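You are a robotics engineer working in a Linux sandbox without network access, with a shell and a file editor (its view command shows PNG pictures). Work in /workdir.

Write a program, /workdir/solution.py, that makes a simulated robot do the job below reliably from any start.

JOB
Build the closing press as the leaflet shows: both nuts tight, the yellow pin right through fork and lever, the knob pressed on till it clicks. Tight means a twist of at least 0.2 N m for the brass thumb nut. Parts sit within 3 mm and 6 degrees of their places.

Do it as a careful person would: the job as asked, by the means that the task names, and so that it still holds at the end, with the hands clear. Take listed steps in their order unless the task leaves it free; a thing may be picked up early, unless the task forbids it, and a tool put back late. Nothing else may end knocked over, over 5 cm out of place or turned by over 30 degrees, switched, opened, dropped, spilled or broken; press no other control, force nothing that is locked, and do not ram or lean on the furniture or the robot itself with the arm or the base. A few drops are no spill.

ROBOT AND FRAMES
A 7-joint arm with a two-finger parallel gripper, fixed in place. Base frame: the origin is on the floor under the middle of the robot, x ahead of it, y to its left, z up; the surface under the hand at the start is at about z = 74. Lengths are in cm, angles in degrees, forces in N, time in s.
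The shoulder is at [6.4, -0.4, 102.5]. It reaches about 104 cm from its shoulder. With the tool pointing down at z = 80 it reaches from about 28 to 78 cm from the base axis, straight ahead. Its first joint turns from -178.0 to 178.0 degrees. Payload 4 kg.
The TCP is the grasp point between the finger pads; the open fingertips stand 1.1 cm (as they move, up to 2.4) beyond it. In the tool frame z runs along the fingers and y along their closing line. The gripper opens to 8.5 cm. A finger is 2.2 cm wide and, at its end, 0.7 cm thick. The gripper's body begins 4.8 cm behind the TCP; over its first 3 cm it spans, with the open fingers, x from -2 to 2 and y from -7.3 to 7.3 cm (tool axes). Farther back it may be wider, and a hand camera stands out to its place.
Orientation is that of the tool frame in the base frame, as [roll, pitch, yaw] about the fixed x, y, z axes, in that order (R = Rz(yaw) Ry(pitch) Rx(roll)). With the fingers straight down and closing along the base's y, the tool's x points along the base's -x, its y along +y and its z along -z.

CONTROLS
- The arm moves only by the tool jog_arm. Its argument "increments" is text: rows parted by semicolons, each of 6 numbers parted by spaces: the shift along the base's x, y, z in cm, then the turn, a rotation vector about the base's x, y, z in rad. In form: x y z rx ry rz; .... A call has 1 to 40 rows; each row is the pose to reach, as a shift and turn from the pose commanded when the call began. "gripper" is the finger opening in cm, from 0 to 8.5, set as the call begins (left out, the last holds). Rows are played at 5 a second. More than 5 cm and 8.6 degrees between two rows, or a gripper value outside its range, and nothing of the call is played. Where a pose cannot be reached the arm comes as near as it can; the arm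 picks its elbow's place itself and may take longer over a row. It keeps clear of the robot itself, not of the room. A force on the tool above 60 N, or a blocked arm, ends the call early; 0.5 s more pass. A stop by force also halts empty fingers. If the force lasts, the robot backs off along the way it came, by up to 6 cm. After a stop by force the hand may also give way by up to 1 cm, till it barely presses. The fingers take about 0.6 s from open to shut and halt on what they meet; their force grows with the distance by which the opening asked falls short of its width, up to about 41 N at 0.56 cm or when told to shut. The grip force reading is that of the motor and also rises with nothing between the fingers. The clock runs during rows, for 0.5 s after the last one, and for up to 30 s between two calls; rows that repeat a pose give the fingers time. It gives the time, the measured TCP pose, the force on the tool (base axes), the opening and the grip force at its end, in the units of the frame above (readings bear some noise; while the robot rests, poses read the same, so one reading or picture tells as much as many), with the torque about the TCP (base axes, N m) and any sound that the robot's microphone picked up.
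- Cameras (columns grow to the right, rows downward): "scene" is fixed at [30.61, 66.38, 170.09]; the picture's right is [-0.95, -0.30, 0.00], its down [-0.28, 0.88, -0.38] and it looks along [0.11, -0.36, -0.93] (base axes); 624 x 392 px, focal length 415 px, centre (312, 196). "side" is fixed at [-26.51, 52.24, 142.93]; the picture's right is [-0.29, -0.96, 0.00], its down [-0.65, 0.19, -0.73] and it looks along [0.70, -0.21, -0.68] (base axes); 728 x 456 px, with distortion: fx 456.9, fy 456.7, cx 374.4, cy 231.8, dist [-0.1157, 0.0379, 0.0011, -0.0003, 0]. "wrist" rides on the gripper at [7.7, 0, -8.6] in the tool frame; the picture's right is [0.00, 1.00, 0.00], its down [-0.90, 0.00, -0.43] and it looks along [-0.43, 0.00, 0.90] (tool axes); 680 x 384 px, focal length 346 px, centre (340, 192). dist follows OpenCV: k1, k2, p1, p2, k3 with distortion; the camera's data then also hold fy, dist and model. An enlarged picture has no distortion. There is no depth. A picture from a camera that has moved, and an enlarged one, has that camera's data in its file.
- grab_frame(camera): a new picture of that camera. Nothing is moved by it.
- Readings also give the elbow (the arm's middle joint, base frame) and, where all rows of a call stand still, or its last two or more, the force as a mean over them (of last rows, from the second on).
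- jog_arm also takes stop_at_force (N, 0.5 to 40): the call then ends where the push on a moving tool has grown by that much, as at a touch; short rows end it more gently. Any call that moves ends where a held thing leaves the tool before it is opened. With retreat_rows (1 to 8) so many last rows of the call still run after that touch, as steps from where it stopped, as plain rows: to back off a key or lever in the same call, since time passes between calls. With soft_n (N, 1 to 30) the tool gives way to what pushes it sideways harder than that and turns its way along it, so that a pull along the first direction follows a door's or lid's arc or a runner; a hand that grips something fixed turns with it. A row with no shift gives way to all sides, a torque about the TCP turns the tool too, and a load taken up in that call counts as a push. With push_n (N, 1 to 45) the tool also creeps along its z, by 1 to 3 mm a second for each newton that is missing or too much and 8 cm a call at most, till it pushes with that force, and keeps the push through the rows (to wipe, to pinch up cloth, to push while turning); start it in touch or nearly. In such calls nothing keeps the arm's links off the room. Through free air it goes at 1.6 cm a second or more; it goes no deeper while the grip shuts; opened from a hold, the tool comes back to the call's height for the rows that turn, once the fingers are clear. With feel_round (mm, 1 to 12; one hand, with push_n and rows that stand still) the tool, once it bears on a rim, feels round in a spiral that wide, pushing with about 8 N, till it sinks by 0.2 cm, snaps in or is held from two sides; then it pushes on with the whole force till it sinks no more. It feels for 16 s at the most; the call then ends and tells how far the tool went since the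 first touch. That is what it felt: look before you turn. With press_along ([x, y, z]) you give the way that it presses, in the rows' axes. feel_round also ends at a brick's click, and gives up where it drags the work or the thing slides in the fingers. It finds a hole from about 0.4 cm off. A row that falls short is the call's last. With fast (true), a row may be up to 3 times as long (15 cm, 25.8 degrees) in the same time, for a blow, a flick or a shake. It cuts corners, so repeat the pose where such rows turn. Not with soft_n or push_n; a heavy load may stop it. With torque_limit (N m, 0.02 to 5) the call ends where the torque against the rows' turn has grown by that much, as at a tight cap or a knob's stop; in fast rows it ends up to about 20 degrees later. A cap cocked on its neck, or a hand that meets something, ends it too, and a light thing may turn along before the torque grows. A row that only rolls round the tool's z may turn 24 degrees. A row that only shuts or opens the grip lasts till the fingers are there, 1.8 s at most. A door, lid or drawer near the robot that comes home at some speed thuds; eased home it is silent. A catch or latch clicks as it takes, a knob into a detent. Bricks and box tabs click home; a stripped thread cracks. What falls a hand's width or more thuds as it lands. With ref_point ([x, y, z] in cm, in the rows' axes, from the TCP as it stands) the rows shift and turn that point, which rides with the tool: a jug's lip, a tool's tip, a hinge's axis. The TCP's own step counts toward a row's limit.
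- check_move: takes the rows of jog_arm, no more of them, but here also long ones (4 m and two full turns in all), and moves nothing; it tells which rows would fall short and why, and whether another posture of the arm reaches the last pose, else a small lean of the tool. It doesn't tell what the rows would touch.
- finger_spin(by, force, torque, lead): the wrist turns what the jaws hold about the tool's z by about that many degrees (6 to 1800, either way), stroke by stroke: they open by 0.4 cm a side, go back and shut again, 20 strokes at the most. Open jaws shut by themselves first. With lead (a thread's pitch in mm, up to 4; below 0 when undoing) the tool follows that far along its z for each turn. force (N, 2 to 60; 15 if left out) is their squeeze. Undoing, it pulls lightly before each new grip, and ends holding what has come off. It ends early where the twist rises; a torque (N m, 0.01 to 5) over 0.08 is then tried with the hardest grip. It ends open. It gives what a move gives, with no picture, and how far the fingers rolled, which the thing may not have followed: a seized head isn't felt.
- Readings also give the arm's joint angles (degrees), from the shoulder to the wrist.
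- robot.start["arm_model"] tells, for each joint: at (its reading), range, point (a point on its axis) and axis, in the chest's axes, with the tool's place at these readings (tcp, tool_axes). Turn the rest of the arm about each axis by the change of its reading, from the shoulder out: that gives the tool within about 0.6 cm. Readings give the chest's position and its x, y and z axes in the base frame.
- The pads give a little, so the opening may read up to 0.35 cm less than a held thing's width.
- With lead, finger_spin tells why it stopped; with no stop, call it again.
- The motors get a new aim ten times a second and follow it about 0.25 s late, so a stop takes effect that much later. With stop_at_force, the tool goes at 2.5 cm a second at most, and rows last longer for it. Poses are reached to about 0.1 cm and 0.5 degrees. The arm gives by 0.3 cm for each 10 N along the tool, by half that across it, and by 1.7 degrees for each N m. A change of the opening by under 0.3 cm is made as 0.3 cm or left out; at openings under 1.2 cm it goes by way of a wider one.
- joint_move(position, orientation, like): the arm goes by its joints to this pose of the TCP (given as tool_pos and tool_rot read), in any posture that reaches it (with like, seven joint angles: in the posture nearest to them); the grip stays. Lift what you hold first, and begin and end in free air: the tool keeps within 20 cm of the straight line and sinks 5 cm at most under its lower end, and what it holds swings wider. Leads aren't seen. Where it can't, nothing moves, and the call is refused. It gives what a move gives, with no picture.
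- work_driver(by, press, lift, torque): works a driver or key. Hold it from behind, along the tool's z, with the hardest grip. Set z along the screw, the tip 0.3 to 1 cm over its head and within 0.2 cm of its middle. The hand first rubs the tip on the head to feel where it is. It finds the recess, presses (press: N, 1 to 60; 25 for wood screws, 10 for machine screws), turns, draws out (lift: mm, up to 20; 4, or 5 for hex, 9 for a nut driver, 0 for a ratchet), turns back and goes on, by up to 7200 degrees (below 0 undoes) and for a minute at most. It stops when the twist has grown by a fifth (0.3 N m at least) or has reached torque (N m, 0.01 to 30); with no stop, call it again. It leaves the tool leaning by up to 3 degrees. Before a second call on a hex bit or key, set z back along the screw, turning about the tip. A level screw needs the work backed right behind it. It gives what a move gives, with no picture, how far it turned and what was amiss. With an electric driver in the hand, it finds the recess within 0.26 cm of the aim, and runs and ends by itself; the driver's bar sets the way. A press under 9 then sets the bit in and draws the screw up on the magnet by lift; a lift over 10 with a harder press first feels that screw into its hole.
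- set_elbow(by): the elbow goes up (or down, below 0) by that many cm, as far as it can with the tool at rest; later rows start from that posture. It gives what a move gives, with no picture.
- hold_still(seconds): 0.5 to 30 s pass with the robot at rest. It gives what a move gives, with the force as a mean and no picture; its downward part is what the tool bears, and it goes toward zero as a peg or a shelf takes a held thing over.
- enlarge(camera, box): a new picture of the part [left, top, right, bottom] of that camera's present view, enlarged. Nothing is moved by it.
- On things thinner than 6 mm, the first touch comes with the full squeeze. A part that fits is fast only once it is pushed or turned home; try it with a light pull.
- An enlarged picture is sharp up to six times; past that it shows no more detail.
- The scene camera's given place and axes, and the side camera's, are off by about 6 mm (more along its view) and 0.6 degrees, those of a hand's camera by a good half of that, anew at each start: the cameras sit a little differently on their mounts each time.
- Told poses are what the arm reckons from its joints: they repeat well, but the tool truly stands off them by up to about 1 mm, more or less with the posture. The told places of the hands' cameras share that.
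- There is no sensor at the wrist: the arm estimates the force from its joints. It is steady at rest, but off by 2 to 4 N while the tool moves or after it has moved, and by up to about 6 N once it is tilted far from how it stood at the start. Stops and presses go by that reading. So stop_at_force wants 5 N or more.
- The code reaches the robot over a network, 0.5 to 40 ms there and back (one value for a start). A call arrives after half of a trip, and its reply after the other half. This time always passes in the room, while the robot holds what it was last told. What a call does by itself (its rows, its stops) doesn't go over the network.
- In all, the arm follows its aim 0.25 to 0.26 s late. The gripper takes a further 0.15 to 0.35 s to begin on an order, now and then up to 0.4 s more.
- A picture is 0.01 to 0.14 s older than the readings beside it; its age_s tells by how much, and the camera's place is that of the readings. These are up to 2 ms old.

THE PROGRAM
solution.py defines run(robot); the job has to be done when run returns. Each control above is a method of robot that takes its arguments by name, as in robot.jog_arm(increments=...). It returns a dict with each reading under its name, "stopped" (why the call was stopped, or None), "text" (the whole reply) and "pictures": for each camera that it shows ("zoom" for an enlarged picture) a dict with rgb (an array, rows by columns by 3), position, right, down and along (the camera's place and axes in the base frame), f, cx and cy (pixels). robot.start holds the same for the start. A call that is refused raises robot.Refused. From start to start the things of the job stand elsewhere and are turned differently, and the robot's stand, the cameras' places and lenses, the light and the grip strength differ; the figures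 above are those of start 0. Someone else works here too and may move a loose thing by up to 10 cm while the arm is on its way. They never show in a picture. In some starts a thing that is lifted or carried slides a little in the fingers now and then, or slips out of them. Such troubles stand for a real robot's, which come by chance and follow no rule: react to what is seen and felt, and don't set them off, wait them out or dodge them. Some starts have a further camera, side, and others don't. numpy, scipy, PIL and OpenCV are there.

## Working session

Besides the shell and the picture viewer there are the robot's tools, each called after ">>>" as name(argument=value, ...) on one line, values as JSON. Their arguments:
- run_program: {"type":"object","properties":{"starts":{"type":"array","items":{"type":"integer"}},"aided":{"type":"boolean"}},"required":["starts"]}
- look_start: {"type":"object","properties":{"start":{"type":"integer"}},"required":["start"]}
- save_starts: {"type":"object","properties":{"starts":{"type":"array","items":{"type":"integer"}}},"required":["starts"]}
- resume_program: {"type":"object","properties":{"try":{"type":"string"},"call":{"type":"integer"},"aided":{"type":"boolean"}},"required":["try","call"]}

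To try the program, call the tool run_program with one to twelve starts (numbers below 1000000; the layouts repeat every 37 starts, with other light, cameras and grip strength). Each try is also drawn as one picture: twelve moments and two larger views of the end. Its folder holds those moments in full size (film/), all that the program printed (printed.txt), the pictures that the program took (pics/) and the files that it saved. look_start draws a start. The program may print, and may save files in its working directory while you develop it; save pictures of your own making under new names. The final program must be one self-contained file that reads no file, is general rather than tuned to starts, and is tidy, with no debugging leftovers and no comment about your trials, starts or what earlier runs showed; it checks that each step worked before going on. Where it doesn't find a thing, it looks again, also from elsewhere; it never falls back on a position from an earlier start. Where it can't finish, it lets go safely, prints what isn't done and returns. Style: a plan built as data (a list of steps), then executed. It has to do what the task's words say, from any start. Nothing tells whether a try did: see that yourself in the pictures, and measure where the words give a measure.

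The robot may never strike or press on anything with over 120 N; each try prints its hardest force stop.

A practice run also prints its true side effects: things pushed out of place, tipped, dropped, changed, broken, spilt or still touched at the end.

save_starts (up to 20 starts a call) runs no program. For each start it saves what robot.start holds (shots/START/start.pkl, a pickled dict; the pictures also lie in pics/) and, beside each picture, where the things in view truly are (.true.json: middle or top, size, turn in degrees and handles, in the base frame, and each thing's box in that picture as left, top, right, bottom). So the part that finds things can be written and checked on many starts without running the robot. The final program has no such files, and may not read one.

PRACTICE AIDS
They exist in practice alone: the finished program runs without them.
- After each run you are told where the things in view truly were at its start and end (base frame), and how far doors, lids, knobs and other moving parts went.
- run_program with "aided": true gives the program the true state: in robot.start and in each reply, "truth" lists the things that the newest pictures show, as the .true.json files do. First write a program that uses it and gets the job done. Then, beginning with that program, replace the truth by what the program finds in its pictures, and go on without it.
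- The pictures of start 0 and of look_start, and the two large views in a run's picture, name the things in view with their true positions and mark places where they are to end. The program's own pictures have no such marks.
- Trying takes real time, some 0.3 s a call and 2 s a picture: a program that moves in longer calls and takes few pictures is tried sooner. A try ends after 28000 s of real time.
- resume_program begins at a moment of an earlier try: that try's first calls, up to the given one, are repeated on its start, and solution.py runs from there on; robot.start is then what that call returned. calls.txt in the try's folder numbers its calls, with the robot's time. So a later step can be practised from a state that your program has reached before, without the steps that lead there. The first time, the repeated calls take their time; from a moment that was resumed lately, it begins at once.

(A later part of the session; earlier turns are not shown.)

```bash
cd /workdir && cat src/30_vision.py src/35_spot.py
```

```text
# ---------------------------------------------------------------- pictures

# Hues as log(red / green) and log(blue / green), against the grey of the press's base.
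HUES = {'mat': (-0.23, -0.15), 'grey': (0.01, 0.02), 'red': (0.9, -0.1), 'brass': (0.24, -0.9),
        'blue': (-0.3, 0.42), 'wood': (0.3, -0.3)}
BLACK_BELOW = -0.68


class View:
    """A picture with its camera. `mount` corrects the told place of the camera; `grey` is its white balance."""

    def __init__(self, picture, mount=None, grey=None):
        self.rgb, self.grey = np.ascontiguousarray(picture['rgb']), grey
        self.f, self.centre = picture['f'], np.array([picture['cx'], picture['cy']]) - 0.5
        self.size = np.array(self.rgb.shape[1::-1])
        self.told = pose(picture['position'])
        axes = np.column_stack([picture['right'], picture['down'], picture['along']])
        self.told[:3, :3] = Rotation.from_matrix(axes).as_matrix()
        self.pose = self.told if mount is None else self.told @ mount
        self._slopes, self._masks = None, {}

    @property
    def eye(self):
        return self.pose[:3, 3]

    def project(self, points, camera=None):
        p = apply(inv(self.pose if camera is None else camera), points)
        return self.f * p[..., :2] / np.maximum(p[..., 2:], 0.1) + self.centre

    def shows(self, pixels, margin=3):
        return ((pixels > margin) & (pixels < self.size - 1 - margin)).all(-1)

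    def scale(self, point):
        """Pixels to the cm at that point."""
        return self.f / max((point - self.eye) @ self.pose[:3, 2], 1)

    def tones(self, pixels=None):
        """The two hue values and the log of the brightness, at these pixels or everywhere."""
        rgb = cv2.blur(self.rgb, (3, 3)) if pixels is None else sample(self.rgb, pixels[None])[0]
        logs = np.log(rgb + np.float32(3))
        return np.stack([logs[..., 0] - logs[..., 1], logs[..., 2] - logs[..., 1], logs[..., 1]], -1)

    def has_colour(self, colour, pixels=None):
        a, b, light = np.moveaxis(self.tones(pixels) - self.grey, -1, 0)
        nearest = np.argmin([(a - u) ** 2 + (b - v) ** 2 for u, v in HUES.values()], axis=0)
        if colour in ('steel', 'black'):
            return (nearest == list(HUES).index('grey')) & ((light < BLACK_BELOW) == (colour == 'black'))
        return nearest == list(HUES).index(colour)

    def mask(self, colour):
        if colour not in self._masks:
            self._masks[colour] = self.has_colour(colour).astype(np.uint8)
        return self._masks[colour]

    def soft(self):
        return cv2.GaussianBlur(np.sqrt(self.rgb.astype(np.float32) + 6), (0, 0), 0.9)

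    def edge_profiles(self, pixels, normals, reach):
        """Edge strength (in units of the picture's grain) along each normal, at every half pixel."""
        if self._slopes is None:
            slopes = [cv2.Sobel(self.soft(), cv2.CV_32F, *d) for d in ((1, 0), (0, 1))]
            grain = max(np.median(np.linalg.norm(slopes[0][::3, ::3], axis=2)), 0.08)
            self._slopes = [s / grain for s in slopes]
        offsets = np.arange(-2 * reach, 2 * reach + 1) / 2
        tangents = normals[:, ::-1] * [1, -1]
        line = pixels[:, None] + offsets[:, None] * normals[:, None]
        gx, gy = (np.mean([sample(s, line + k * tangents[:, None]) for k in (-1.2, 0, 1.2)], axis=0)
                  for s in self._slopes)
        across, along = (np.linalg.norm(gx * d[:, :1, None] + gy * d[:, 1:, None], axis=2)
                         for d in (normals, tangents))
        return np.maximum(across - 0.6 * along, 0)


def sample(image, pixels):
    return cv2.remap(image, pixels.astype(np.float32), None, cv2.INTER_LINEAR, borderMode=cv2.BORDER_REPLICATE)


class Edges:
    """The outline of a body as a view should show it, and the edges found in the picture near to it."""

    def __init__(self, view, body, others=(), reach=4, count=400):
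        self.view, self.reach = view, int(np.ceil(reach))
        scale = view.scale(body.pose[:3, 3])
        step = max(3 / scale, sum(s.half.sum() for s in body.solids if s.drawn) * 3 / count)
        points, tangents = body.outline(view.eye, step)
        world = apply(body.pose, points)
        pixels = view.project(world)
        ahead = view.project(apply(body.pose, points + 0.01 * tangents)) - pixels
        keep = view.shows(pixels) & (np.linalg.norm(ahead, axis=1) > 0.002 * scale)
        for other in others:
            keep &= ~other.hides(view.eye, world, 0.03)
        self.points, self.pixels = points[keep], pixels[keep]
        self.normals = unit(ahead[keep])[:, ::-1] * [1, -1]
        self.peaks = np.zeros((len(self.points), 4 * self.reach + 1))
        self.offsets = self.peaks + np.arange(-2 * self.reach, 2 * self.reach + 1) / 2
        if len(self.points):
            g = view.edge_profiles(self.pixels, self.normals, self.reach)
            left, mid, right = g[:, :-2], g[:, 1:-1], g[:, 2:]
            top = (mid > left) & (mid >= right) & (mid > 2.0)
            self.peaks[:, 1:-1] = top * mid / (mid + 6)
            self.offsets[:, 1:-1] += top * 0.25 * (left - right) / np.minimum(left - 2 * mid + right, -1e-6)

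    def travel(self, body_pose, camera=None):
        """How far (pixels) each point lies along its normal with the body at that pose."""
        return ((self.view.project(apply(body_pose, self.points), camera) - self.pixels) * self.normals).sum(1)

    def support(self, travel, width):
        """Mean edge strength met by the outline, for each row of `travel`."""
        span = np.arange(-int(4 * width), int(4 * width) + 1)
        padded = np.pad(self.peaks, ((0, 0), (len(span), len(span))))
        spread = np.max([np.roll(padded, k, 1) * np.exp(-0.5 * (k / 2 / width) ** 2) for k in span], axis=0)
        index = np.clip(np.rint(2 * (travel + self.reach)).astype(int) + len(span), 0, spread.shape[1] - 1)
        return spread[np.arange(len(self.points)), index].sum(-1)

    def match(self, travel, width):
        """Offset and weight of the likeliest edge for each point."""
        likely = self.peaks / (1 + ((self.offsets - travel[:, None]) / width) ** 2) ** 2
        best = likely.argmax(1)
        rows = np.arange(len(best))
        return self.offsets[rows, best], likely[rows, best]


def jacobian(function, x, steps):
    base = function(x)
    return base, np.column_stack([(function(x + d) - base) / h for d, h in zip(np.diag(steps), steps)])


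def refine(edges, travel, x, spread, widths=(2.5, 1.5, 1.0, 0.8, 0.7, 0.7), trust=1.0):
    """Least squares on the matched edges; travel(x) lists each outline's travel, `spread` is the prior on x."""
    for width in widths:
        now, slope = jacobian(lambda v: np.concatenate(travel(v)), x, spread * 1e-3)
        found = [e.match(t, width) for e, t in zip(edges, travel(x))]
        goal, weight = (np.concatenate(column) for column in zip(*found))
        weight = weight * trust
        normal = slope.T @ (weight[:, None] * slope) + np.diag(1 / spread ** 2)
        x = x + np.linalg.solve(normal, slope.T @ (weight * (goal - now)) - x / spread ** 2)
    return x


Fit = namedtuple('Fit', 'pose score count')


def fit_body(views, body, spread, others=(), rounds=2, pivot=None):
    """Moves a body until its outline lies on the edges in the views.

    `spread` is how far it may be off: shifts (cm) and turns (degrees) along and about the axes of `pivot`.
    The score is the share of the outline that meets an edge.
    """
    spread = np.array(spread, float)
    spread[3:] *= any(len(solid.curved) < 3 for solid in body.solids)
    free = spread > 0
    pivot = pose(body.pose[:3, 3]) if pivot is None else pivot
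    start = inv(pivot) @ body.pose
    random = np.random.default_rng(0)

    def placed(x):
        full = np.zeros(6)
        full[free] = x
        return pivot @ pose(full[:3], full[3:]) @ start

    size = max(np.linalg.norm(np.abs(apply(start, s.mid)) + s.half) for s in body.solids)
    slack = np.hypot(spread[:3].max(), np.radians(spread[3:].max()) * size)
    error = max(s.error for s in body.solids) * max((view.scale(pivot[:3, 3]) for view in views), default=1)
    x, spread = np.zeros(free.sum()), spread[free]
    for attempt in range(rounds):
        wide = attempt == 0
        edges = [Edges(v, Body(body.solids, placed(x)), others,
                       np.clip(1.6 * slack * v.scale(pivot[:3, 3]), 4, 70) if wide else max(5, 2 * error))
                 for v in views]
        edges = [e for e in edges if len(e.points)]
        if sum(len(e.points) for e in edges) < 12:
            return Fit(body.pose, 0.0, 0)
        if wide:
            slopes = [jacobian(lambda v: e.travel(placed(v)), x, spread * 1e-3)[1] for e in edges]
            elite, noise = np.zeros((1, len(x))), np.diag(spread * 0.7)
            for width in np.geomspace(max(1.5, edges[0].reach / 10), 1.0, 5):
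                tries = elite[random.integers(len(elite), size=1500)] + random.normal(size=(1500, len(x))) @ noise
                tries = np.vstack([elite, np.clip(tries, -1.5 * spread, 1.5 * spread)])
                merit = sum(e.support(tries @ s.T, width) for e, s in zip(edges, slopes))
                elite = tries[np.argsort(-merit)[:24]]
                noise = 0.45 * np.linalg.cholesky(np.atleast_2d(np.cov(elite.T)) + np.diag((0.02 * spread) ** 2)).T
            x = elite[0]
        trust = min(30 / np.mean([len(e.points) for e in edges]), 1) / max(error, 1) ** 2
        x = refine(edges, lambda v: [e.travel(placed(v)) for e in edges], x, spread, trust=trust)
    met = np.concatenate([e.match(e.travel(placed(x)), max(1.6, 0.7 * error))[1] for e in edges])
    return Fit(placed(x), float(np.mean(np.minimum(met / 0.35, 1))), len(met))


def top_side(body):
    """The points that the body shows from above, by their colour."""
    skin, back = body.skin(), inv(body.pose)
    low, high = skin.min(0), skin.max(0)
    spots = low + np.random.default_rng(0).random((500, 3)) * (high - low) * (X + Y)
    eye = apply(back, (low + high) / 2 + 500 * Z)
    rays = apply(back, spots) - eye
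    depths = np.array([s.entry(eye, rays, 0.02 if s.hole else -0.04) for s in body.solids])
    for index, solid in enumerate(body.solids):
        on = (depths.argmin(0) == index) & np.isfinite(depths[index])
        if solid.colour and on.any():
            yield solid.colour, apply(body.pose, eye + rays[on] * depths[index, on, None])


def colour_share(views, body, others=()):
    """How much of the body's top side has its colour in the views."""
    hits = []
    for (colour, points), view in itertools.product(top_side(body), views):
        seen = view.shows(view.project(points))
        for other in others:
            seen &= ~other.hides(view.eye, points, 0.03)
        if seen.any():
            hits.append(view.has_colour(colour, view.project(points[seen])))
    return float(np.concatenate(hits).mean()) if hits else 0.0


def calibrate(base_views, finger_views, base_pose, mount):
    """Fits the wrist camera's mount and the base's pose to views of the base and of the robot's own fingers."""
    for spread in (0.3, 0.3, 0.1):
        edges, starts = [], []
        for view, solids, at in ([(v, BASE.solids, base_pose) for v in base_views]
                                 + [(v, pads(w), np.eye(4)) for v, w in finger_views]):
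            view.pose = view.told @ mount
            loose = (1, 1, 1, 0, 0, 4) if solids is BASE.solids else (1, 1, 1, 0, 0, 2)
            starts.append(fit_body([view], Body(solids, at), spread * np.array(loose)).pose)
            edges.append(Edges(view, Body(solids, starts[-1]), count=600))

        def travel(x):
            places = [base_pose @ pose(x[6:9], x[9] * Z)] * len(base_views) + [np.eye(4)] * len(finger_views)
            return [e.travel(p, e.view.told @ mount @ pose(x[:3], x[3:6])) for e, p in zip(edges, places)]

        prior = np.array([0.4] * 6 + [1, 1, 1, 2])
        x = np.zeros(10)
        for _ in range(2):
            now, slope = jacobian(lambda v: np.concatenate(travel(v)), x, prior * 1e-3)
            x = x - np.linalg.solve(slope.T @ slope + np.diag(1 / prior ** 2), slope.T @ now + x / prior ** 2)
        x = refine(edges, travel, x, prior, (3, 2, 2, 1.5))
        mount, base_pose = mount @ pose(x[:3], x[3:6]), base_pose @ pose(x[6:9], x[9] * Z)
    return mount, base_pose


class Plan:
    """The views laid flat over a patch of the table, on any level, to look for a shape from above."""

    def __init__(self, views, frame, half, cell, on_mat=True):
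        self.views, self.cell, self.on_mat = views, cell, on_mat
        self.size = tuple(int(2 * h / cell) for h in half[:2])
        self.corner = frame @ pose([-half[0], -half[1], 0])
        self._maps = {}

    def flat(self, view, image, level):
        """The image as it falls on that level, and where it does."""
        to_camera = inv(view.pose) @ self.corner @ pose(level * Z)
        lens = np.array([[view.f, 0, view.centre[0]], [0, view.f, view.centre[1]], [0, 0, 1]])
        warp = lens @ (to_camera[:3, [0, 1, 3]] * [self.cell, self.cell, 1])
        inside = np.pad(np.ones(view.size[::-1] - 8, np.float32), 4)
        return [cv2.warpPerspective(i, warp, self.size, flags=cv2.WARP_INVERSE_MAP | cv2.INTER_LINEAR)
                for i in (image, inside)]

    def layer(self, kind, level):
        """The mean over the views of a colour's mask or, for 'edges', of the edges' doubled angles (cosine, sine)."""
        if (kind, level) not in self._maps:
            total, count = 0, 0.25
            for view in self.views:
                if kind == 'edges':
                    image, seen = self.flat(view, view.soft(), level)
                    gx, gy = (cv2.Sobel(image, cv2.CV_32F, *d) for d in ((1, 0), (0, 1)))
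                    image = np.array([np.einsum('ijk,ijk->ij', *pair) for pair in ((gx - gy, gx + gy), (2 * gx, gy))])
                    image /= np.hypot(*image) + 2.5
                else:
                    image, seen = self.flat(view, view.mask(kind)[..., None].astype(np.float32), level)
                total, count = total + seen * image.reshape(-1, *seen.shape), count + seen
            self._maps[kind, level] = [cv2.GaussianBlur(m, (0, 0), 0.8) for m in total / count]
        return self._maps[kind, level]

    def agreement(self, kind, points, weights):
        """For each cell, the weighted sum over a layer at these points round it."""
        half = int(np.abs(points[:, :2]).max() / self.cell) + 2
        columns, rows = np.rint(points[:, :2] / self.cell).astype(int).T + half
        levels, total = np.round(points[:, 2] * 2) / 2, 0
        for level in np.unique(levels):
            on = levels == level
            if on.mean() > 0.15:
                for found, wanted in zip(self.layer(kind, level), weights):
                    kernel = np.zeros((2 * half + 1, 2 * half + 1), np.float32)
                    np.add.at(kernel, (rows[on], columns[on]), wanted[on])
                    total = total + cv2.filter2D(found, -1, kernel, borderType=cv2.BORDER_CONSTANT)
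        return total

    def spot(self, part, rest, most):
        """The poses at which the part, lying that way, best meets edges and, once the light is known, its colours."""
        body = Body(part.solids, rest)
        points, tangents = body.outline(apply(rest, part.middle) + 30 * Z, 0.15)
        points, tangents = apply(rest, points), tangents @ rest[:3, :3].T
        points, tangents = (a[np.abs(tangents[:, 2]) < 0.5] for a in (points, tangents))
        radius = np.linalg.norm(points[:, :2], axis=1).max()
        fold = part.fold if on_end(rest) else 1
        patches = [] if self.views[0].grey is None else list(top_side(body))
        area = sum(len(patch) for _, patch in patches)
        scores, best_yaw = np.zeros((2, *self.size[::-1]), np.float32)
        for yaw in np.arange(0, 360 / fold, max(4, 14 / radius)) if fold else [0]:
            turn = pose(turn=yaw * Z)
            doubled = 2 * np.arctan2(*apply(turn, tangents)[:, 1::-1].T) + np.pi
            score = self.agreement('edges', apply(turn, points), np.array([np.cos(doubled), np.sin(doubled)]))
            if patches:
                score *= 0.3 + sum(self.agreement(colour, apply(turn, patch), np.ones((1, len(patch))))
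                                   for colour, patch in patches) / area
            best_yaw[score > scores] = yaw
            scores = np.maximum(scores, score)
        scores /= len(points)
        if patches and self.on_mat:
            scores *= np.minimum(cv2.blur(self.layer('mat', 0)[0], (int((2 * radius + 3) / self.cell),) * 2) / 0.25, 1)
        rows, columns = np.nonzero((scores == cv2.dilate(scores, np.ones((15, 15)))) & (scores > 0.1))
        peaks = sorted(zip(rows, columns), key=lambda at: -scores[at])[:most]
        return [(self.corner @ pose([c * self.cell, r * self.cell, 0], best_yaw[r, c] * Z) @ rest, scores[r, c])
                for r, c in peaks]
```

```bash
cd /workdir && cat src/50_bench.py src/60_grip.py
```

```text
# ---------------------------------------------------------------- the bench

TABLE_GUESS = 74.0
OVER_FINGERS = (122, 0, 558, 245)  # the part of the wrist picture that the fingers stay out of
FINGERS = (110, 124, 570, 384)
WORK_AREA, WORK_HALF = (-3, -3, 0), (38, 30)  # round the base, in its frame
SHOWS = 0.55  # the least score of a thing that is really there
LEAFLETS_FROM, LEAFLET_SLOPE = 11, 2.05  # what stands that far behind the base is a leaflet, leaning back


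Thing = namedtuple('Thing', 'part pose')


def body_of(thing):
    return Body(thing.part.solids, thing.pose)


def middle_of(thing):
    return apply(thing.pose, thing.part.middle)


def off_usual(part, at):
    """By how many degrees the part at that pose is tipped from its usual rest."""
    return abs(angle_between(at[:3, 2], Z) - angle_between(part.rests[0][:3, 2], Z))


def is_usual(thing):
    return off_usual(*thing) < 15


def is_large(part):
    return np.ptp(part.skin) > 8


def ledges(thing):
    """The main top and the highest top of a thing, where others can come to lie: their poses and half sizes."""
    flats = [solid for solid in thing.part.solids if is_usual(thing) and not solid.curved and not solid.hole]
    tops = flats[:1] + sorted(flats, key=lambda solid: -(solid.mid + solid.half)[2])[:1]
    return [(thing.pose @ pose(solid.mid + solid.half * Z), solid.half) for solid in dict.fromkeys(tops)]


def better(tight, wide, part):
    """The fit with less freedom, unless the other one is clearly better."""
    return wide if wide.score > tight.score + 0.06 + max(solid.error for solid in part.solids) else tight


class Bench:
    """What the robot knows of the table, and the looks that it takes. `hint` is a part that has just left the hand."""

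    def __init__(self, hand):
        self.hand = hand
        self.frame = pose(TABLE_GUESS * Z)
        self.built, self.loose, self.hint = [], [], None

    def look(self, point, twist, distance, lean=(0, 0, 0), **options):
        """A picture of that point from the travelling level or above, the tool leaning as far as the reach asks."""
        ray = WRIST_CAMERA[:3, :3] @ unit(np.r_[np.reshape(OVER_FINGERS, (2, 2)).mean(0) - PICTURE / 2, FOCAL])
        for extra in sorted(range(-50, 41, 5), key=abs):
            tool = tool_pose(point, twist, np.add(lean, extra * Y)) @ pose(-WRIST_CAMERA[:3, 3] - distance * ray)
            along = tool[:3, :3] @ ray
            tool = shifted(tool, along * max(self.hand.ceiling - tool[2, 3], 0) / along[2])
            if reachable(tool):
                self.hand.travel(tool, **options)
                self.hand.lift_elbow()
                return self.hand.picture(OVER_FINGERS)
        raise Trouble('no place to look from')

    def find_base(self):
        hand = self.hand
        hand.ceiling = TABLE_GUESS + 40
        hand.unfold()
        first = azimuth(hand.aim[:3, 3])
        for bearing in (first + turn for turn in (0, 40, -40, 80, -80, 120, -120)):
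            if abs(bearing) > 120:
                continue
            centre = pose(SHOULDER_AT * (X + Y) + TABLE_GUESS * Z, bearing * Z) @ pose(56 * X)
            wide = self.look(centre[:3, 3], 0, 66)
            for guess, score in Plan([wide], centre, (24, 40), 0.25).spot(BASE, pose(), 2):
                if score > 0.3 and self.confirm_base(guess):
                    return
        raise Trouble('the base of the press is not to be seen')

    def confirm_base(self, guess):
        """Checks the guess from near by; then measures the base and the camera's mount together."""
        hand = self.hand
        if guess[:2, 1] @ (guess[:3, 3] - SHOULDER_AT)[:2] < 0:
            guess = turned(guess, 180 * Z)
        views = [self.look(guess[:3, 3], 0, 48)]
        fit = fit_body(views, Body(BASE.solids, guess), (1.2, 1.2, 0.6, 0, 0, 4))
        if fit.score < 0.6:
            return False
        hand.ceiling = fit.pose[2, 3] + 23
        middle = fit.pose[:3, 3] + 3 * Z
        views += [self.look(middle, *how) for how in (
            (-60, 42, -22 * X), (-100, 29), (0, 29, -25 * Y), (100, 29), (60, 42, 22 * X))]
        fingers = hand.picture(FINGERS)
        fingers.told = inv(hand.tool) @ fingers.told
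        hand.mount, self.frame = calibrate(views, [(fingers, hand.opening)], fit.pose, np.eye(4))
        plate = apply(self.frame, [(x, y, PLATE) for x in (-3, 0, 3) for y in (-3, 3)])
        hand.grey = np.median([v.tones(v.project(plate)) for v in views], axis=(0, 1))
        self.built = [Thing(BASE, self.frame)]
        return True

    def measure(self, views, guess):
        """Fits a guess to the views, lying flat or propped up. Gives how well it shows there, and the thing."""
        others = [body_of(o) for o in self.built + self.loose if 1 < gap(o.pose, guess.pose)[0] < 14]
        views = [view for view in views if view.shows(view.project(middle_of(guess)), -20)]
        turn = 0 if on_end(guess.pose) and not guess.part.fold else 5
        pivot = pose(middle_of(guess))
        flat, propped = (fit_body(views, body_of(guess), spread, others, pivot=pivot)
                         for spread in ((0.3, 0.3, 0.1, 0, 0, turn), (0.4, 0.4, 0.4, 8, 8, turn)))
        fit = better(flat, propped, guess.part)
        found = Thing(guess.part, fit.pose)
        return fit.score * (colour_share(views, body_of(found), others) > 0.3), found

    def candidates(self, plans, part, rests, taken, most):
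        """Where the part may lie in these ways, the likeliest first, leaving out the room of the things `taken`."""
        def is_free(guess, level):
            middle = middle_of(guess)
            column = np.linspace([*middle[:2], level + 0.5], middle + 2 * Z, 5)
            return all(body_of(other).distance(column).min() > 0.3 for other in taken)

        found = []
        for plan, rest in itertools.product(plans, rests):
            guesses = [(Thing(part, at), merit) for at, merit in plan.spot(part, rest, 12) if merit > 0.18]
            for guess, merit in [pair for pair in guesses if is_free(pair[0], plan.corner[2, 3])][:most]:
                score, thing = self.measure(plan.views, guess)
                if score > 0.5 and self.is_borne(thing):
                    found.append((score + 0.8 * merit + 0.12 * is_usual(thing), thing))
        return [thing for _, thing in sorted(found, key=lambda pair: -pair[0])]

    def is_borne(self, thing):
        """Whether the thing reaches down to the table or to another thing, and not into the table."""
        skin = skin_of([thing])
        height = skin[:, 2].min() - self.frame[2, 3]
        gaps = [body_of(other).distance(skin).min() for other in self.built + self.loose]
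        return height > -0.6 and min(height, *gaps) < 0.5

    def scan(self, twist=80):
        """Views of the whole work area, each spot from two sides."""
        spots = [(x, y) for x in (-23, -2, 19) for y in (-16, 9)]
        return [self.look(apply(self.frame, [x, y, 0]), side * twist, 42)
                for side in (1, -1) for x, y in spots[::side]]

    def survey(self, wanted, twist=80):
        """Looks over the whole work area and notes where the wanted parts and the rack lie. Gives the views."""
        views = self.scan(twist)
        fine, coarse = (Plan(views, self.frame @ pose(WORK_AREA), WORK_HALF, cell) for cell in (0.14, 0.25))
        self.loose = []
        for part in PLAINEST_FIRST:
            count = [RACK, *wanted].count(part)
            if count:
                plan = coarse if is_large(part) else fine
                self.loose += self.candidates([plan], part, part.rests[:1], self.built + self.loose, count + 2)[:count]
        return views

    def likeliest(self, views, part, centre, half, taken):
        """Where the part may lie, whichever way up: on that patch of the table, or on top of another thing."""
        cell = 0.25 if is_large(part) else 0.14
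        others = [other for other in self.loose if other.part is not part and self.measure(views, other)[0] > SHOWS]
        plans = [Plan(views, self.frame @ pose(centre), half, cell)]
        plans += [Plan(views, top, size + 2, cell, on_mat=False)
                  for other in self.built + others for top, size in ledges(other)]
        return self.candidates(plans, part, part.rests, taken + others, 3)

    def whereabouts(self, part, wanted):
        """The places that are worth a closer look for the part: as noted, then from new looks over the table."""
        yield from [thing for thing in (self.hint, *self.loose) if thing and thing.part is part]
        for twist in (80, 35):
            yield from self.likeliest(self.survey(wanted, twist), part, WORK_AREA, WORK_HALF, self.built)[:3]

    def find(self, part, wanted):
        """The part as it lies, and points on what stands round it."""
        for thing in self.whereabouts(part, wanted):
            unsure, self.hint = thing is self.hint, None
            found, around = self.examine(thing, unsure)
            if found:
                return found, around
        raise GiveUp(f'the {part.name} is not to be seen')

    def examine(self, thing, unsure):
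        """Looks at a noted thing from three sides, and again if it lies elsewhere.

        Gives it as it lies now and what stands round it, or None twice.
        """
        part = thing.part
        for _ in range(3):
            middle, side = middle_of(thing), np.sign(self.hand.reply['joint angles'][6]) or 1
            views = [self.look(middle, side * twist, 33, gripper=WIDE_OPEN) for twist in (95, 0, -95)]
            self.loose = [other for other in self.loose if other.part is not part or gap(other.pose, thing.pose)[0] > 1]
            score, thing = self.identify(views, thing, unsure)
            if score < SHOWS:
                return None, None
            if np.linalg.norm(middle_of(thing) - middle) < 6:
                break
        self.loose.insert(0, thing)
        return thing, self.obstacles(views, thing)

    def identify(self, views, thing, unsure):
        """The thing where it is expected or, if that is in doubt, the best match round there; and how well it shows."""
        score, found = self.measure(views, thing)
        if unsure or score < 0.8:
            taken = self.built + [other for other in self.loose if other.part is thing.part]
            centre = apply(inv(self.frame), middle_of(thing)) * (X + Y)
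            for guess in self.likeliest(views, thing.part, centre, (18, 18), taken)[:1]:
                other_score, other = self.measure(views, guess)
                if other_score + 0.08 * is_usual(other) > score + 0.08 * is_usual(found) + 0.02:
                    return other_score, other
        return score, found

    def clearings(self, part):
        """Free places on the table within easy reach, the best first, each with what stands round it."""
        views = self.scan()
        plan = Plan(views, self.frame @ pose(WORK_AREA), WORK_HALF, 0.25)
        bare = np.min([plan.layer('mat', level)[0] for level in (0, 2, 3.8)], axis=0) > 0.45
        rows, columns = np.indices(bare.shape)
        places = apply(plan.corner, plan.cell * np.stack([columns, rows, 0 * rows], -1))
        room = np.minimum(plan.cell * cv2.distanceTransform(bare.astype(np.uint8), cv2.DIST_L2, 3),
                          clearance(places, skin_of(self.built + self.loose)))
        reach = np.linalg.norm((places - SHOULDER_AT)[..., :2], axis=-1)
        merit = np.minimum(room, np.ptp(part.skin) / 2 + 7) - 0.2 * np.abs(reach - 50).clip(6)
        merit -= 20 * (apply(inv(self.frame), places)[..., 1] > LEAFLETS_FROM - 5)
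        for _ in range(4):
            place = self.frame.copy()
            place[:3, 3] = places.reshape(-1, 3)[merit.argmax()]
            yield place, self.obstacles(views, Thing(part, place))
            merit -= 20 * (np.linalg.norm(places - place[:3, 3], axis=-1) < 8)

    def obstacles(self, views, thing):
        """Points on all that stands near the thing: the known bodies, and the room that no view sees through.

        Where the table ends, there are points below its level.
        """
        known = self.built + [other for other in self.loose if gap(other.pose, thing.pose)[0] < 30]
        steps, levels = np.arange(-14, 14.1, 0.4), np.arange(0.4, 16, 0.5)
        local = np.stack(np.meshgrid(steps, steps, levels, indexing='ij'), -1)
        local += apply(inv(self.frame), middle_of(thing)) * (X + Y)
        grid, behind = apply(self.frame, local), local[..., 1] > LEAFLETS_FROM
        seen, free, table = np.zeros((3, *grid.shape[:3]), int)
        for view in views:
            pixels = view.project(grid)
            shown = view.shows(pixels)
            columns, rows = np.rint(pixels[shown]).astype(int).T
            on_table, strange, pale = (mask[rows, columns] for mask in regions(view, map(body_of, known)))
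            seen += shown
            table[shown] += on_table
            free[shown] += ~(strange | pale & behind[shown])
        full = (seen > 1) & (free == 0)
        foot = full[:, :, :2].any(2)
        inside = 0.4 * cv2.distanceTransform(foot.astype(np.uint8), cv2.DIST_L2, 3)
        depth = steps - np.maximum.accumulate(np.where(free[:, :, :2].all(2), steps, -20), axis=1)
        full &= levels < (np.where(behind[:, :, 0], 1 + LEAFLET_SLOPE * depth, 6 + 1.4 * inside) * foot)[..., None]
        shell = full & ~ndimage.binary_erosion(full, border_value=1)
        void = grid[:, :, 0][table[:, :, 0] == 0] - Z
        bodies = skin_of(other for other in known if other is not thing)
        return np.vstack([grid[shell], void, bodies, shade_of(self.built)])

    def firm_only(self, around, thing):
        """The points round a thing, less those on small neighbours, which the fingers can push aside."""
        local = apply(inv(self.frame), around)
        close = np.linalg.norm((around - middle_of(thing))[:, :2], axis=1) < 6
        small = close & (local[:, 1] < LEAFLETS_FROM) & (local[:, 2] > 0)
        large = [other for other in self.loose if is_large(other.part) and other is not thing]
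        return np.vstack([around[~small], skin_of(self.built + large), shade_of(self.built)])


def skin_of(things):
    return np.vstack([apply(thing.pose, thing.part.skin) for thing in things])


def clearance(points, around):
    """How far each point is from the nearest one of `around`, as seen from above."""
    return KDTree(around[:, :2]).query(points[..., :2])[0]


def shade_of(press):
    """Points round the room under the press's upper parts, which the hand cannot enter from above."""
    frame, cell = press[0].pose, np.array([0.3, 0.3, 0.8])
    cells = np.rint(apply(inv(frame), skin_of(press)) / cell).astype(int)
    corner = cells.min(0)
    full = np.zeros(np.ptp(cells, axis=0) + 1, bool)
    full[tuple((cells[cells[:, 2] > 6] - corner).T)] = True
    full = np.logical_or.accumulate(full[..., ::-1], axis=2)[..., ::-1]
    return apply(frame, (np.argwhere(full & ~ndimage.binary_erosion(full)) + corner) * cell)


def regions(view, bodies):
    """Masks of a view: the table, things on it other than these bodies, and pale things beyond it."""
    def disc(size):
        return cv2.getStructuringElement(cv2.MORPH_ELLIPSE, (size, size))

    def opened(mask, size):
        return cv2.morphologyEx(mask.astype(np.uint8), cv2.MORPH_OPEN, disc(size))

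    def hull(mask, pixels):
        cv2.fillConvexPoly(mask, cv2.convexHull(np.clip(pixels, -3000, 3000).astype(np.int32)), 1)

    mat = opened(view.mask('mat'), 3)
    table, known = np.zeros((2, *mat.shape), np.uint8)
    patches = ndimage.label(opened(mat, 9))[0]
    large = (patches > 0) & (np.bincount(patches.flat)[patches] > 0.008 * mat.size)
    hull(table, np.argwhere(large)[:, ::-1] if large.any() else np.zeros((1, 2)))
    for body in bodies:
        for solid in body.solids:
            hull(known, view.project(apply(body.pose, solid.skin())))
    unknown = (1 - mat) & (1 - cv2.dilate(known, disc(13)))
    pale = opened(view.mask('steel') & (view.tones()[..., 2] - view.grey[2] > -0.4), 5)
    pale = cv2.morphologyEx(pale, cv2.MORPH_CLOSE, disc(61))
    return [mask.astype(bool) for mask in (table, opened(table & unknown, 7), opened(pale & unknown, 7))]
# ---------------------------------------------------------------- choosing a grip

PLAY = 1.0  # how much wider than a part the fingers open
MARGINS = np.array([0.12, 0.12, 0.15, 0.3, 0.4, 0.4, 0.4, 0.4, 0.4, 0.5])  # the least room round each of hand_blocks
LEANS, MOST_LEAN = range(-50, 51, 5), 56

# tool: the pose that takes the part; in_hand: the part in the tool frame; seat: the part where it is let go.
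Grip = namedtuple('Grip', 'cost tool width in_hand seat')


def lowest(tool, width):
    """The height of the hand's lowest point."""
    ends = hand_blocks(width, width + PLAY)
    ends[:, 1, 0] = -ends[:, 1, 1]
    return tool[2, 3] + (ends * tool[2, :3, None]).min(2).sum(1).min()


def effort(tool, width, obstacles, table):
    """How awkward a tool pose is, with the fingers round a part of that width; inf where it cannot be."""
    if angle_between(tool[:3, 2], -Z) > MOST_LEAN or lowest(tool, width) < table + 0.1 or not reachable(tool):
        return np.inf
    twist, lean = twist_and_lean(tool)
    if abs(twist) > 160:
        return np.inf
    blocks = hand_blocks(width, width + PLAY)
    local = apply(inv(tool), obstacles)
    local[:, 1] = np.abs(local[:, 1])
    outside = np.maximum(blocks[:, None, :, 0] - local, local - blocks[:, None, :, 1]).clip(0)
    room = (np.sqrt(np.einsum('ijk,ijk->ij', outside, outside).min(1, initial=99)) / MARGINS).min()
    if room < 1:
        return np.inf
    stretch = np.linalg.norm(wrist_of(tool))
    return (np.linalg.norm(lean) + 40 / min(room, 5) + 0.02 * abs(twist) + 0.6 * max(abs(twist) - 120, 0)
            + 2 * max(stretch - FARTHEST + 3, NEAREST + 2 - stretch, 0))


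def closings(part, at, axis):
    """The level lines along which the fingers can shut on the part's axis."""
    if part.fold or axis is Z:
        return [s * at[:3, :3] @ axis for s in SIDES if abs(at[2, :3] @ axis) < 0.2]
    if on_end(at):
        return [pose(turn=yaw * Z)[:3, 1] for yaw in range(0, 360, 15)]
    return [s * np.cross(Z, at[:3, 2]) for s in SIDES]


def pinching(point, closing, width, lean=0):
    """The tool pose that has this point between its pads."""
    y = unit(closing * (X + Y))
    tool = np.eye(4)
    tool[:3] = np.column_stack([np.cross(y, -Z), y, -Z, point])
    return tool @ pose(turn=lean * Y) @ pose((PAD_POINT - fingertip(width)) * Z)


def squeezed(part, in_hand, axis):
    """The part in the tool frame once the pads have set it straight."""
    if not part.fold and axis is not Z:
        in_hand = in_hand @ pose(turn=np.degrees(np.arctan2(-in_hand[1, 0], in_hand[1, 1])) * Z)
    across = in_hand[:3, :3] @ axis
    return turned(in_hand, np.degrees(np.cross(across, np.sign(across[1]) * Y)), apply(in_hand, part.middle))


def holds(thing):
    """All ways to take the thing, the plainest first: (what speaks against it, its pose, the hold, closing, lean)."""
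    part, at = thing
    either_end = [at, at @ pose(part.flip * Z, 180 * Y)] if part.flip else [at]
    return sorted(((15 * min(rank, 1) + abs(lean), end, hold, closing, lean)
                   for end in either_end if not part.flip or end[2, 2] > -0.5
                   for rank, hold in enumerate(part.holds)
                   for closing in closings(part, end, hold[1]) for lean in LEANS), key=lambda way: way[0])


def taking(thing, hold, closing, lean, table):
    """The tool pose for that hold, raised a little where the hand would meet what the thing lies on."""
    point, _, width = hold
    tool = pinching(apply(thing.pose, point), closing, width, lean)
    floor = max(table, skin_of([thing])[:, 2].min() - 0.1)
    return shifted(tool, np.clip(floor + 0.16 - lowest(tool, width), 0, 1.3) * Z)


def beside_pads(thing, tool, width):
    """The points of the thing that do not lie between the pads."""
    skin = skin_of([thing])
    return skin[np.abs(apply(inv(tool), skin)[:, 1]) > width / 2 + 0.2]


def best_grip(thing, around, seats, seat_effort, table):
    """The grip that is least awkward at both ends, or None. seat_effort(tool, width) rates the far end."""
    best, far_end = None, {}
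    near = around[np.linalg.norm(around - middle_of(thing), axis=1) < 22]
    for against, at, hold, closing, lean in holds(thing):
        if best and against + 16 > best.cost:
            break
        tool, (_, axis, width) = taking(Thing(thing.part, at), hold, closing, lean, table), hold
        in_hand = squeezed(thing.part, inv(tool) @ at, axis)
        key = tuple(np.round(in_hand, 2).flat)
        if key not in far_end:
            far_end[key] = min((seat_effort(seat @ inv(in_hand), width), k) for k, seat in enumerate(seats))
        cost, index = far_end[key]
        if cost < (best.cost if best else np.inf):
            cost += against - abs(lean) + effort(tool, width, np.vstack([near, beside_pads(thing, tool, width)]), table)
        if cost < (best.cost if best else np.inf):
            best = Grip(cost, tool, width, in_hand, seats[index])
    return best


def best_roll(thing, around, table):
    """The tool poses that roll a thing upright by its handle while it stays on the table, or None."""
    part, at = thing
    if not part.handle or is_usual(thing) or skin_of([thing])[:, 2].max() > table + 2:
        return None
    turn, (_, axis, width) = unit(np.cross(at[:3, 2], Z)) * off_usual(part, at), part.handle
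    stages = [turned(at, share * turn, middle_of(thing)) for share in np.linspace(0, 1, 13)]
    stages = [shifted(p, (table + 0.1 - apply(p, part.skin)[:, 2].min()) * Z) for p in stages]
    best, least = None, np.inf
    for closing, lean in itertools.product(closings(part, at, axis), LEANS):
        tool = taking(thing, part.handle, closing, lean, table)
        path = [tool, *(p @ inv(at) @ tool for p in stages[1:])]
        cost = max(effort(p, width, around, table) for p in path[::6])
        if cost < least:
            best, least = path, cost
    return best


def lifting_cost(thing, around, table):
    """The cost of the least awkward grip, wherever the thing is to go."""
    grip = best_grip(thing, around, [thing.pose], lambda tool, width: 0, table)
    return grip.cost if grip else np.inf


def best_drag(thing, around, table):
    """The tool pose with the shut fingers on the thing's top, and the shift that brings it into the open; or None."""
    skin, middle = skin_of([thing]), middle_of(thing)
    top = np.r_[middle[:2], skin[np.linalg.norm((skin - middle)[:, :2], axis=1) < 1, 2].max()]
    beside, everything = KDTree(around[around[:, 2] < top[2] + 0.3, :2]), KDTree(around[:, :2])

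    def crowding(shift):
        return (0.6 - beside.query((skin + shift)[:, :2])[0]).clip(0).sum()

    def merit(shift):
        reach = np.linalg.norm((middle + shift - SHOULDER_AT)[:2])
        room = everything.query((skin + shift)[:, :2])[0].clip(0, 4)
        return room.min() + room.mean() - 0.2 * np.linalg.norm(shift) - 0.2 * max(abs(reach - 50) - 10, 0)

    shifts, limit = [], 1.1 * crowding(0) + 0.1
    for yaw in range(0, 360, 15):
        line = np.arange(0.5, 6.1, 0.5)[:, None] * pose(turn=yaw * Z)[:3, 0]
        shifts += list(itertools.takewhile(lambda shift: crowding(shift) <= limit, line))[3::2]
    tools = [pinching(top, pose(turn=yaw * Z)[:3, 1], 0, lean) for yaw in range(0, 360, 30) for lean in LEANS[2:-2]]
    tools = [shifted(tool, (top[2] - lowest(tool, 0)) * Z) for tool in tools]
    tools = sorted(((effort(tool, 0, around, table), tool) for tool in tools), key=lambda pair: pair[0])[:30]
    for shift in sorted(shifts, key=merit, reverse=True)[:30]:
        for _, tool in tools:
            if all(effort(shifted(tool, share * shift), 0, around, table) < np.inf for share in (0, 1, 0.3, 0.65)):
                return tool, shift
    return None
```

```bash
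cd /workdir && cat src/40_hand.py; cat x/drop2.py; cat res.sh; diff /tmp/geom_cutball.py src/10_geom.py
```

```text
# ---------------------------------------------------------------- the arm

class Trouble(Exception):
    """A step did not go as it should."""


class GiveUp(Exception):
    """The job cannot be finished."""


SHOULDER_AT = np.array([6.0, 0.0, 102.5])
UPPER_ARM, FOREARM, WRIST_TO_TCP = 42.1, 31.4, 30.95
NEAREST, FARTHEST, WRIST_BEND = 26.5, 71.5, 110
FREE_PACE, CARRY_PACE = 4.5, 2.5  # cm a row
DOWN = pose(turn=180 * X)  # fingers down, the camera toward +x


def azimuth(point):
    return np.degrees(np.arctan2(*(point - SHOULDER_AT)[1::-1]))


def tool_pose(at, twist, lean=(0, 0, 0)):
    """Twist 0 has the camera away from the robot; the lean is a turn in axes that look away from the robot."""
    return pose(at, azimuth(at) * Z) @ pose(turn=lean) @ pose(turn=twist * Z) @ DOWN


def twist_and_lean(tool):
    local = pose(turn=-azimuth(tool[:3, 3]) * Z) @ tool @ DOWN
    lean = unit(np.cross(Z, local[:3, 2])) * angle_between(Z, local[:3, 2])
    return yaw_of(pose(turn=-lean) @ local), lean


def wrist_of(tool):
    return tool[:3, 3] - WRIST_TO_TCP * tool[:3, 2] - SHOULDER_AT


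def reachable(tool):
    """Whether the arm reaches this pose with its elbow up and with room left in its joints."""
    wrist = wrist_of(tool)
    span = np.linalg.norm(wrist)
    if not NEAREST <= span <= FARTHEST:
        return False
    along = (span ** 2 + UPPER_ARM ** 2 - FOREARM ** 2) / (2 * span)
    up = unit(Z - unit(wrist) * unit(wrist)[2])
    elbow = along * unit(wrist) + np.sqrt(UPPER_ARM ** 2 - along ** 2) * up
    return angle_between(wrist - elbow, tool[:3, 2]) <= WRIST_BEND


def eased(tool):
    """The pose, shifted toward the robot and straightened as far as the arm needs."""
    twist, lean = twist_and_lean(tool)
    for share in np.linspace(1, 0, 21):
        easier = tool_pose(tool[:3, 3], twist, share * lean)
        wrist = wrist_of(easier)
        excess = np.linalg.norm(wrist[:2]) - np.sqrt(FARTHEST ** 2 - wrist[2] ** 2) + 0.01
        easier = shifted(easier, -max(excess, 0) * unit(wrist * (X + Y)))
        if reachable(easier):
            break
    return easier


def plain_posture(tool):
    """Rough joint angles for the pose with the elbow up, and swung away from the mast on the stand's left."""
    bearing = azimuth(tool[:3, 3])
    away = max(bearing - 60, 0)
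    return [float(angle) for angle in (bearing - 0.7 * away, 25, -away, 70, 0, 90, twist_and_lean(tool)[0])]


class Hand:
    """The robot's moves and pictures, in poses. `holding` is the width of what the fingers are to keep hold of."""

    def __init__(self, robot):
        self.robot, self.mount, self.grey = robot, np.eye(4), None
        self.ceiling = robot.start['tool_pos'][2]
        self.holding, self.sounds = None, ''
        self.note(robot.start)
        self.aim = self.tool

    def note(self, reply):
        self.reply, self.opening = reply, reply['width']
        self.sounds += str(reply.get('heard') or '')
        self.tool = pose(reply['tool_pos'])
        self.tool[:3, :3] = Rotation.from_euler('xyz', reply['tool_rot'], degrees=True).as_matrix()

    def call(self, name, **arguments):
        """A control that moves the arm by its own lights."""
        self.note(getattr(self.robot, name)(**arguments))
        self.aim = self.tool
        return self.reply

    def jog(self, path, **options):
        """Plays the poses as rows. Tells whether the last one was reached."""
        while path:
            count = sum(1 for _ in itertools.takewhile(lambda p: gap(p, self.aim)[1] < 165, path[:40]))
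            rows, path = path[:count], path[count:]
            start = self.aim
            steps = [[*(p - start)[:3, 3], *np.radians(turn_of(p @ inv(start)))] for p in rows]
            text = '; '.join(' '.join(f'{value:.5f}' for value in step) for step in steps)
            self.note(self.robot.jog_arm(increments=text, **options))
            distance, angle = gap(self.tool, rows[-1])
            if self.reply['stopped'] or distance > 1.2 or angle > 4:
                line = [blend(a, b, t) for a, b in zip([start, *rows], rows) for t in np.linspace(0, 1, 21)]
                nearest = min(line, key=lambda p: gap(p, self.tool)[0])
                self.aim = nearest if np.all(np.less(gap(nearest, self.tool), (0.3, 1.5))) else self.tool
            else:
                self.aim = rows[-1]
            if self.has_lost_hold():
                raise Trouble('the part slipped out of the fingers')
            if self.aim is not rows[-1]:
                return False
        return True

    def has_lost_hold(self):
        return self.holding is not None and self.opening < self.holding - 0.45

    def line(self, start, goal, step=4.0):
        distance, angle = gap(start, goal)
        count = int(max(distance / step, angle / 7.5)) + 1
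        return [blend(start, goal, (k + 1) / count) for k in range(count)]

    def move(self, goal, step=4.0, **options):
        return self.jog(self.line(self.aim, goal, step), **options)

    def aloft(self, tool, extra=0):
        """The pose, raised to the travelling level or that much over it."""
        return eased(shifted(tool, max(self.ceiling + extra - tool[2, 3], 0) * Z))

    def route(self, goal):
        """Up to the travelling level, round the robot and down again, the wrist never turning over its stop."""
        ends = [self.aloft(self.aim), self.aloft(goal)]
        polar = []
        for end in ends:
            at, (twist, lean) = end[:3, 3], twist_and_lean(end)
            polar.append(np.r_[azimuth(at), np.linalg.norm((at - SHOULDER_AT)[:2]), at[2], twist, lean])
        polar[0][3] -= 360 * np.round((polar[0][3] - self.reply['joint angles'][6]) / 360)
        marks = [ends[0]]
        for share in np.linspace(0, 1, 13)[1:]:
            bearing, radius, z, twist, *lean = polar[0] + share * (polar[1] - polar[0])
            at = SHOULDER_AT * (X + Y) + apply(pose(turn=bearing * Z), [radius, 0, z])
            marks.append(eased(tool_pose(at, twist, lean)))
        marks = [self.aim, *marks, goal]
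        fine = [p for a, b in zip(marks, marks[1:]) for p in self.line(a, b, 0.5)]
        path, pace = [self.aim], CARRY_PACE if self.holding else FREE_PACE
        for here, ahead in zip(fine, fine[1:]):
            room = np.clip(0.8 + 0.7 * min(gap(here, self.aim)[0], gap(here, goal)[0]), 0, pace)
            if np.any(np.greater(gap(path[-1], ahead), (room, 8.2))):
                path.append(here)
        return [*path[1:], goal]

    def travel(self, goal, **options):
        """Goes there through free air. Where the arm halts to keep clear of its own stand, it goes on by its joints."""
        for tries_left in (2, 1, 0):
            if self.jog(self.route(goal), **options):
                break
            why = self.reply['stopped'] or 'out of reach'
            if not tries_left or self.reply['stopped'] and "robot's body" not in why:
                raise Trouble(f'the arm did not get through ({why})')
            self.move(self.aloft(self.aim))
            self.swing(goal if tries_left == 1 else self.aim)
        self.aim = blend(self.aim, self.tool, 0.3 if np.all(np.less(gap(self.aim, self.tool), (0.2, 0.8))) else 1)

    def reach(self, goal, **options):
        """Goes straight to a pose that is close by, and through free air to any other."""
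        distance, angle = gap(self.aim, goal)
        go = self.move if distance < 3 and angle < 8 else self.travel
        go(goal, **options)

    def swing(self, tool):
        """Goes by the joints to high over that pose, into the plain posture."""
        goal = self.aloft(tool, 6)
        angles = Rotation.from_matrix(goal[:3, :3]).as_euler('xyz', degrees=True).tolist()
        with contextlib.suppress(self.robot.Refused):
            self.call('joint_move', position=goal[:3, 3].tolist(), orientation=angles, like=plain_posture(goal))

    def unfold(self):
        """Rises and takes the plain posture, with the wrist well away from its stops."""
        at = SHOULDER_AT * (X + Y) + apply(pose(turn=azimuth(self.aim[:3, 3]) * Z), [46, 0, self.ceiling])
        self.travel(tool_pose(at, np.clip(self.reply['joint angles'][6], -100, 100)), gripper=WIDE_OPEN)
        if abs(self.reply['joint angles'][2]) > 40:
            self.swing(self.aim)

    def lift_elbow(self):
        if not plain_posture(self.aim)[2] - 30 < self.reply['joint angles'][2] < 30:
            self.call('set_elbow', by=10)

    def bear(self, way, force, rows, **options):
        """Pushes that way with a steady force while the tool is free to give."""
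        self.jog([self.aim] * rows, push_n=force, press_along=way.tolist(), **options)
        self.aim = self.tool if self.reply['stopped'] else shifted(self.tool, 0.03 * force * way)

    def unwind(self, goal):
        """Back to that pose after a spin, the way that the wrist came."""
        rough = twist_and_lean(goal)[0] - self.reply['joint angles'][6]
        half_way = turned(goal, -(rough + wrap(yaw_of(goal @ inv(self.aim)) - rough)) / 2 * Z)
        self.jog(self.line(self.aim, half_way) + self.line(half_way, goal))

    def grip(self, opening):
        self.jog([self.aim] * 4, gripper=float(opening))

    def fingers(self):
        """The hand as a body, for what it hides."""
        blocks = hand_blocks(self.opening, self.opening)[2:4]
        backs = [box(x, (s * (y[0] + 0.3), s * y[1]), z) for x, y, z in blocks for s in SIDES]
        return Body(pads(self.opening) + backs, self.tool)

    def picture(self, box):
        reply = self.robot.enlarge(camera='wrist', box=[float(edge) for edge in box])
        return View(reply['pictures']['zoom'], self.mount, self.grey)

    def close_up(self, points, margin=0.7):
        """A picture enlarged to hold these points and a margin (cm) round them."""
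        p = apply(inv(self.tool @ WRIST_CAMERA @ self.mount), points)
        depth = np.maximum(p[:, 2:], 1)
        low, high = (np.clip(pick(FOCAL * (p[:, :2] + s * margin) / depth, axis=0) + PICTURE / 2, 0, PICTURE)
                     for pick, s in ((np.min, -1), (np.max, 1)))
        half = PICTURE / 2 * max(*(high - low) / PICTURE, 0.3)
        middle = np.clip((low + high) / 2, half, PICTURE - half)
        return self.picture(np.round([*(middle - half), *(middle + half)]))
_travel = Hand.travel
_D = dict(rng=None, steps=set())
def _tr(hand, goal, **k):
    b = _S['builder']; index = len(b.bench.built) - 1
    if _D['rng'] is None:
        _D['rng'] = np.random.default_rng(int(abs(hand.robot.start['tool_pos'][0]) * 100) + SEED)
        _D['steps'] = set(_D['rng'].choice(POOL, DROPS, replace=False).tolist()); note('WILL DROP', _D['steps'])
    if b.held and index in _D['steps'] and _sys._getframe(2).f_code.co_name == 'line_up':
        _D['steps'].discard(index); path = hand.route(goal); n = min(int(_D['rng'].integers(3, 9)), len(path) - 4)
        hand.jog(path[:n]); width, hand.holding = hand.holding, None
        hand.jog(path[n:n + 3], gripper=WIDE_OPEN); hand.holding = width; hand.opening = 0
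        note('DROPPED', b.held.part.name, apply(inv(b.bench.frame), middle_of(b.carried())).round(1)); hand.jog = _once(hand)
        raise Trouble('test drop')
    return _travel(hand, goal, **k)
def _once(hand):
    def jog(*a, **k):
        del hand.jog; return hand.jog(*a, **k)
    return jog
Hand.travel = _tr
#!/bin/bash
# res.sh RUN FROM TO [extra files]: build a program that goes on from step FROM of that run
cd /workdir; echo "RUN, FROM, TO = '$1', $2, $3" > x/arg.py; r=$1; f=$2; shift 3; ./build.sh x/log.py x/arg.py x/res.py "$@" >/dev/null
python3 -c "import pickle; print('call', pickle.load(open('runs/$r/state_$f.pkl','rb'))['call'])"
0a1,5
> """Builds the closing press.
> 
> Every part is a small solid model whose outline is fitted to pictures of the hand's camera: on the table, in the
> fingers and in its seat. PLAN, at the end, lists the steps. Lengths are in cm, angles in degrees, forces in N.
> """
164,165c169
<                 contour = np.array(ring(centre, a, unit(np.cross(to_eye, a)), radius))
<                 out.append(contour[:, self.distance(contour[0]) < 0.001])
---
>                 out.append(ring(centre, a, unit(np.cross(to_eye, a)), radius))
201,209c205,206
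< def ball(radius, height, colour):
<     """A ball with its centre that high, cut flat at z = 0."""
<     solid = Solid([height * Z - radius, height * Z + radius], [-Z], curved=(0, 1, 2), colour=colour)
<     solid.levels[:] = 0
<     return [solid, drum(np.sqrt(radius ** 2 - height ** 2), (0, 0.001), hole=True)]
< 
< 
< def is_ball(solids):
<     return len(solids[0].curved) == 3
---
> def ball(radius, at, colour=None):
>     return Solid([np.add(at, -radius), np.add(at, radius)], [], curved=(0, 1, 2), colour=colour)
```

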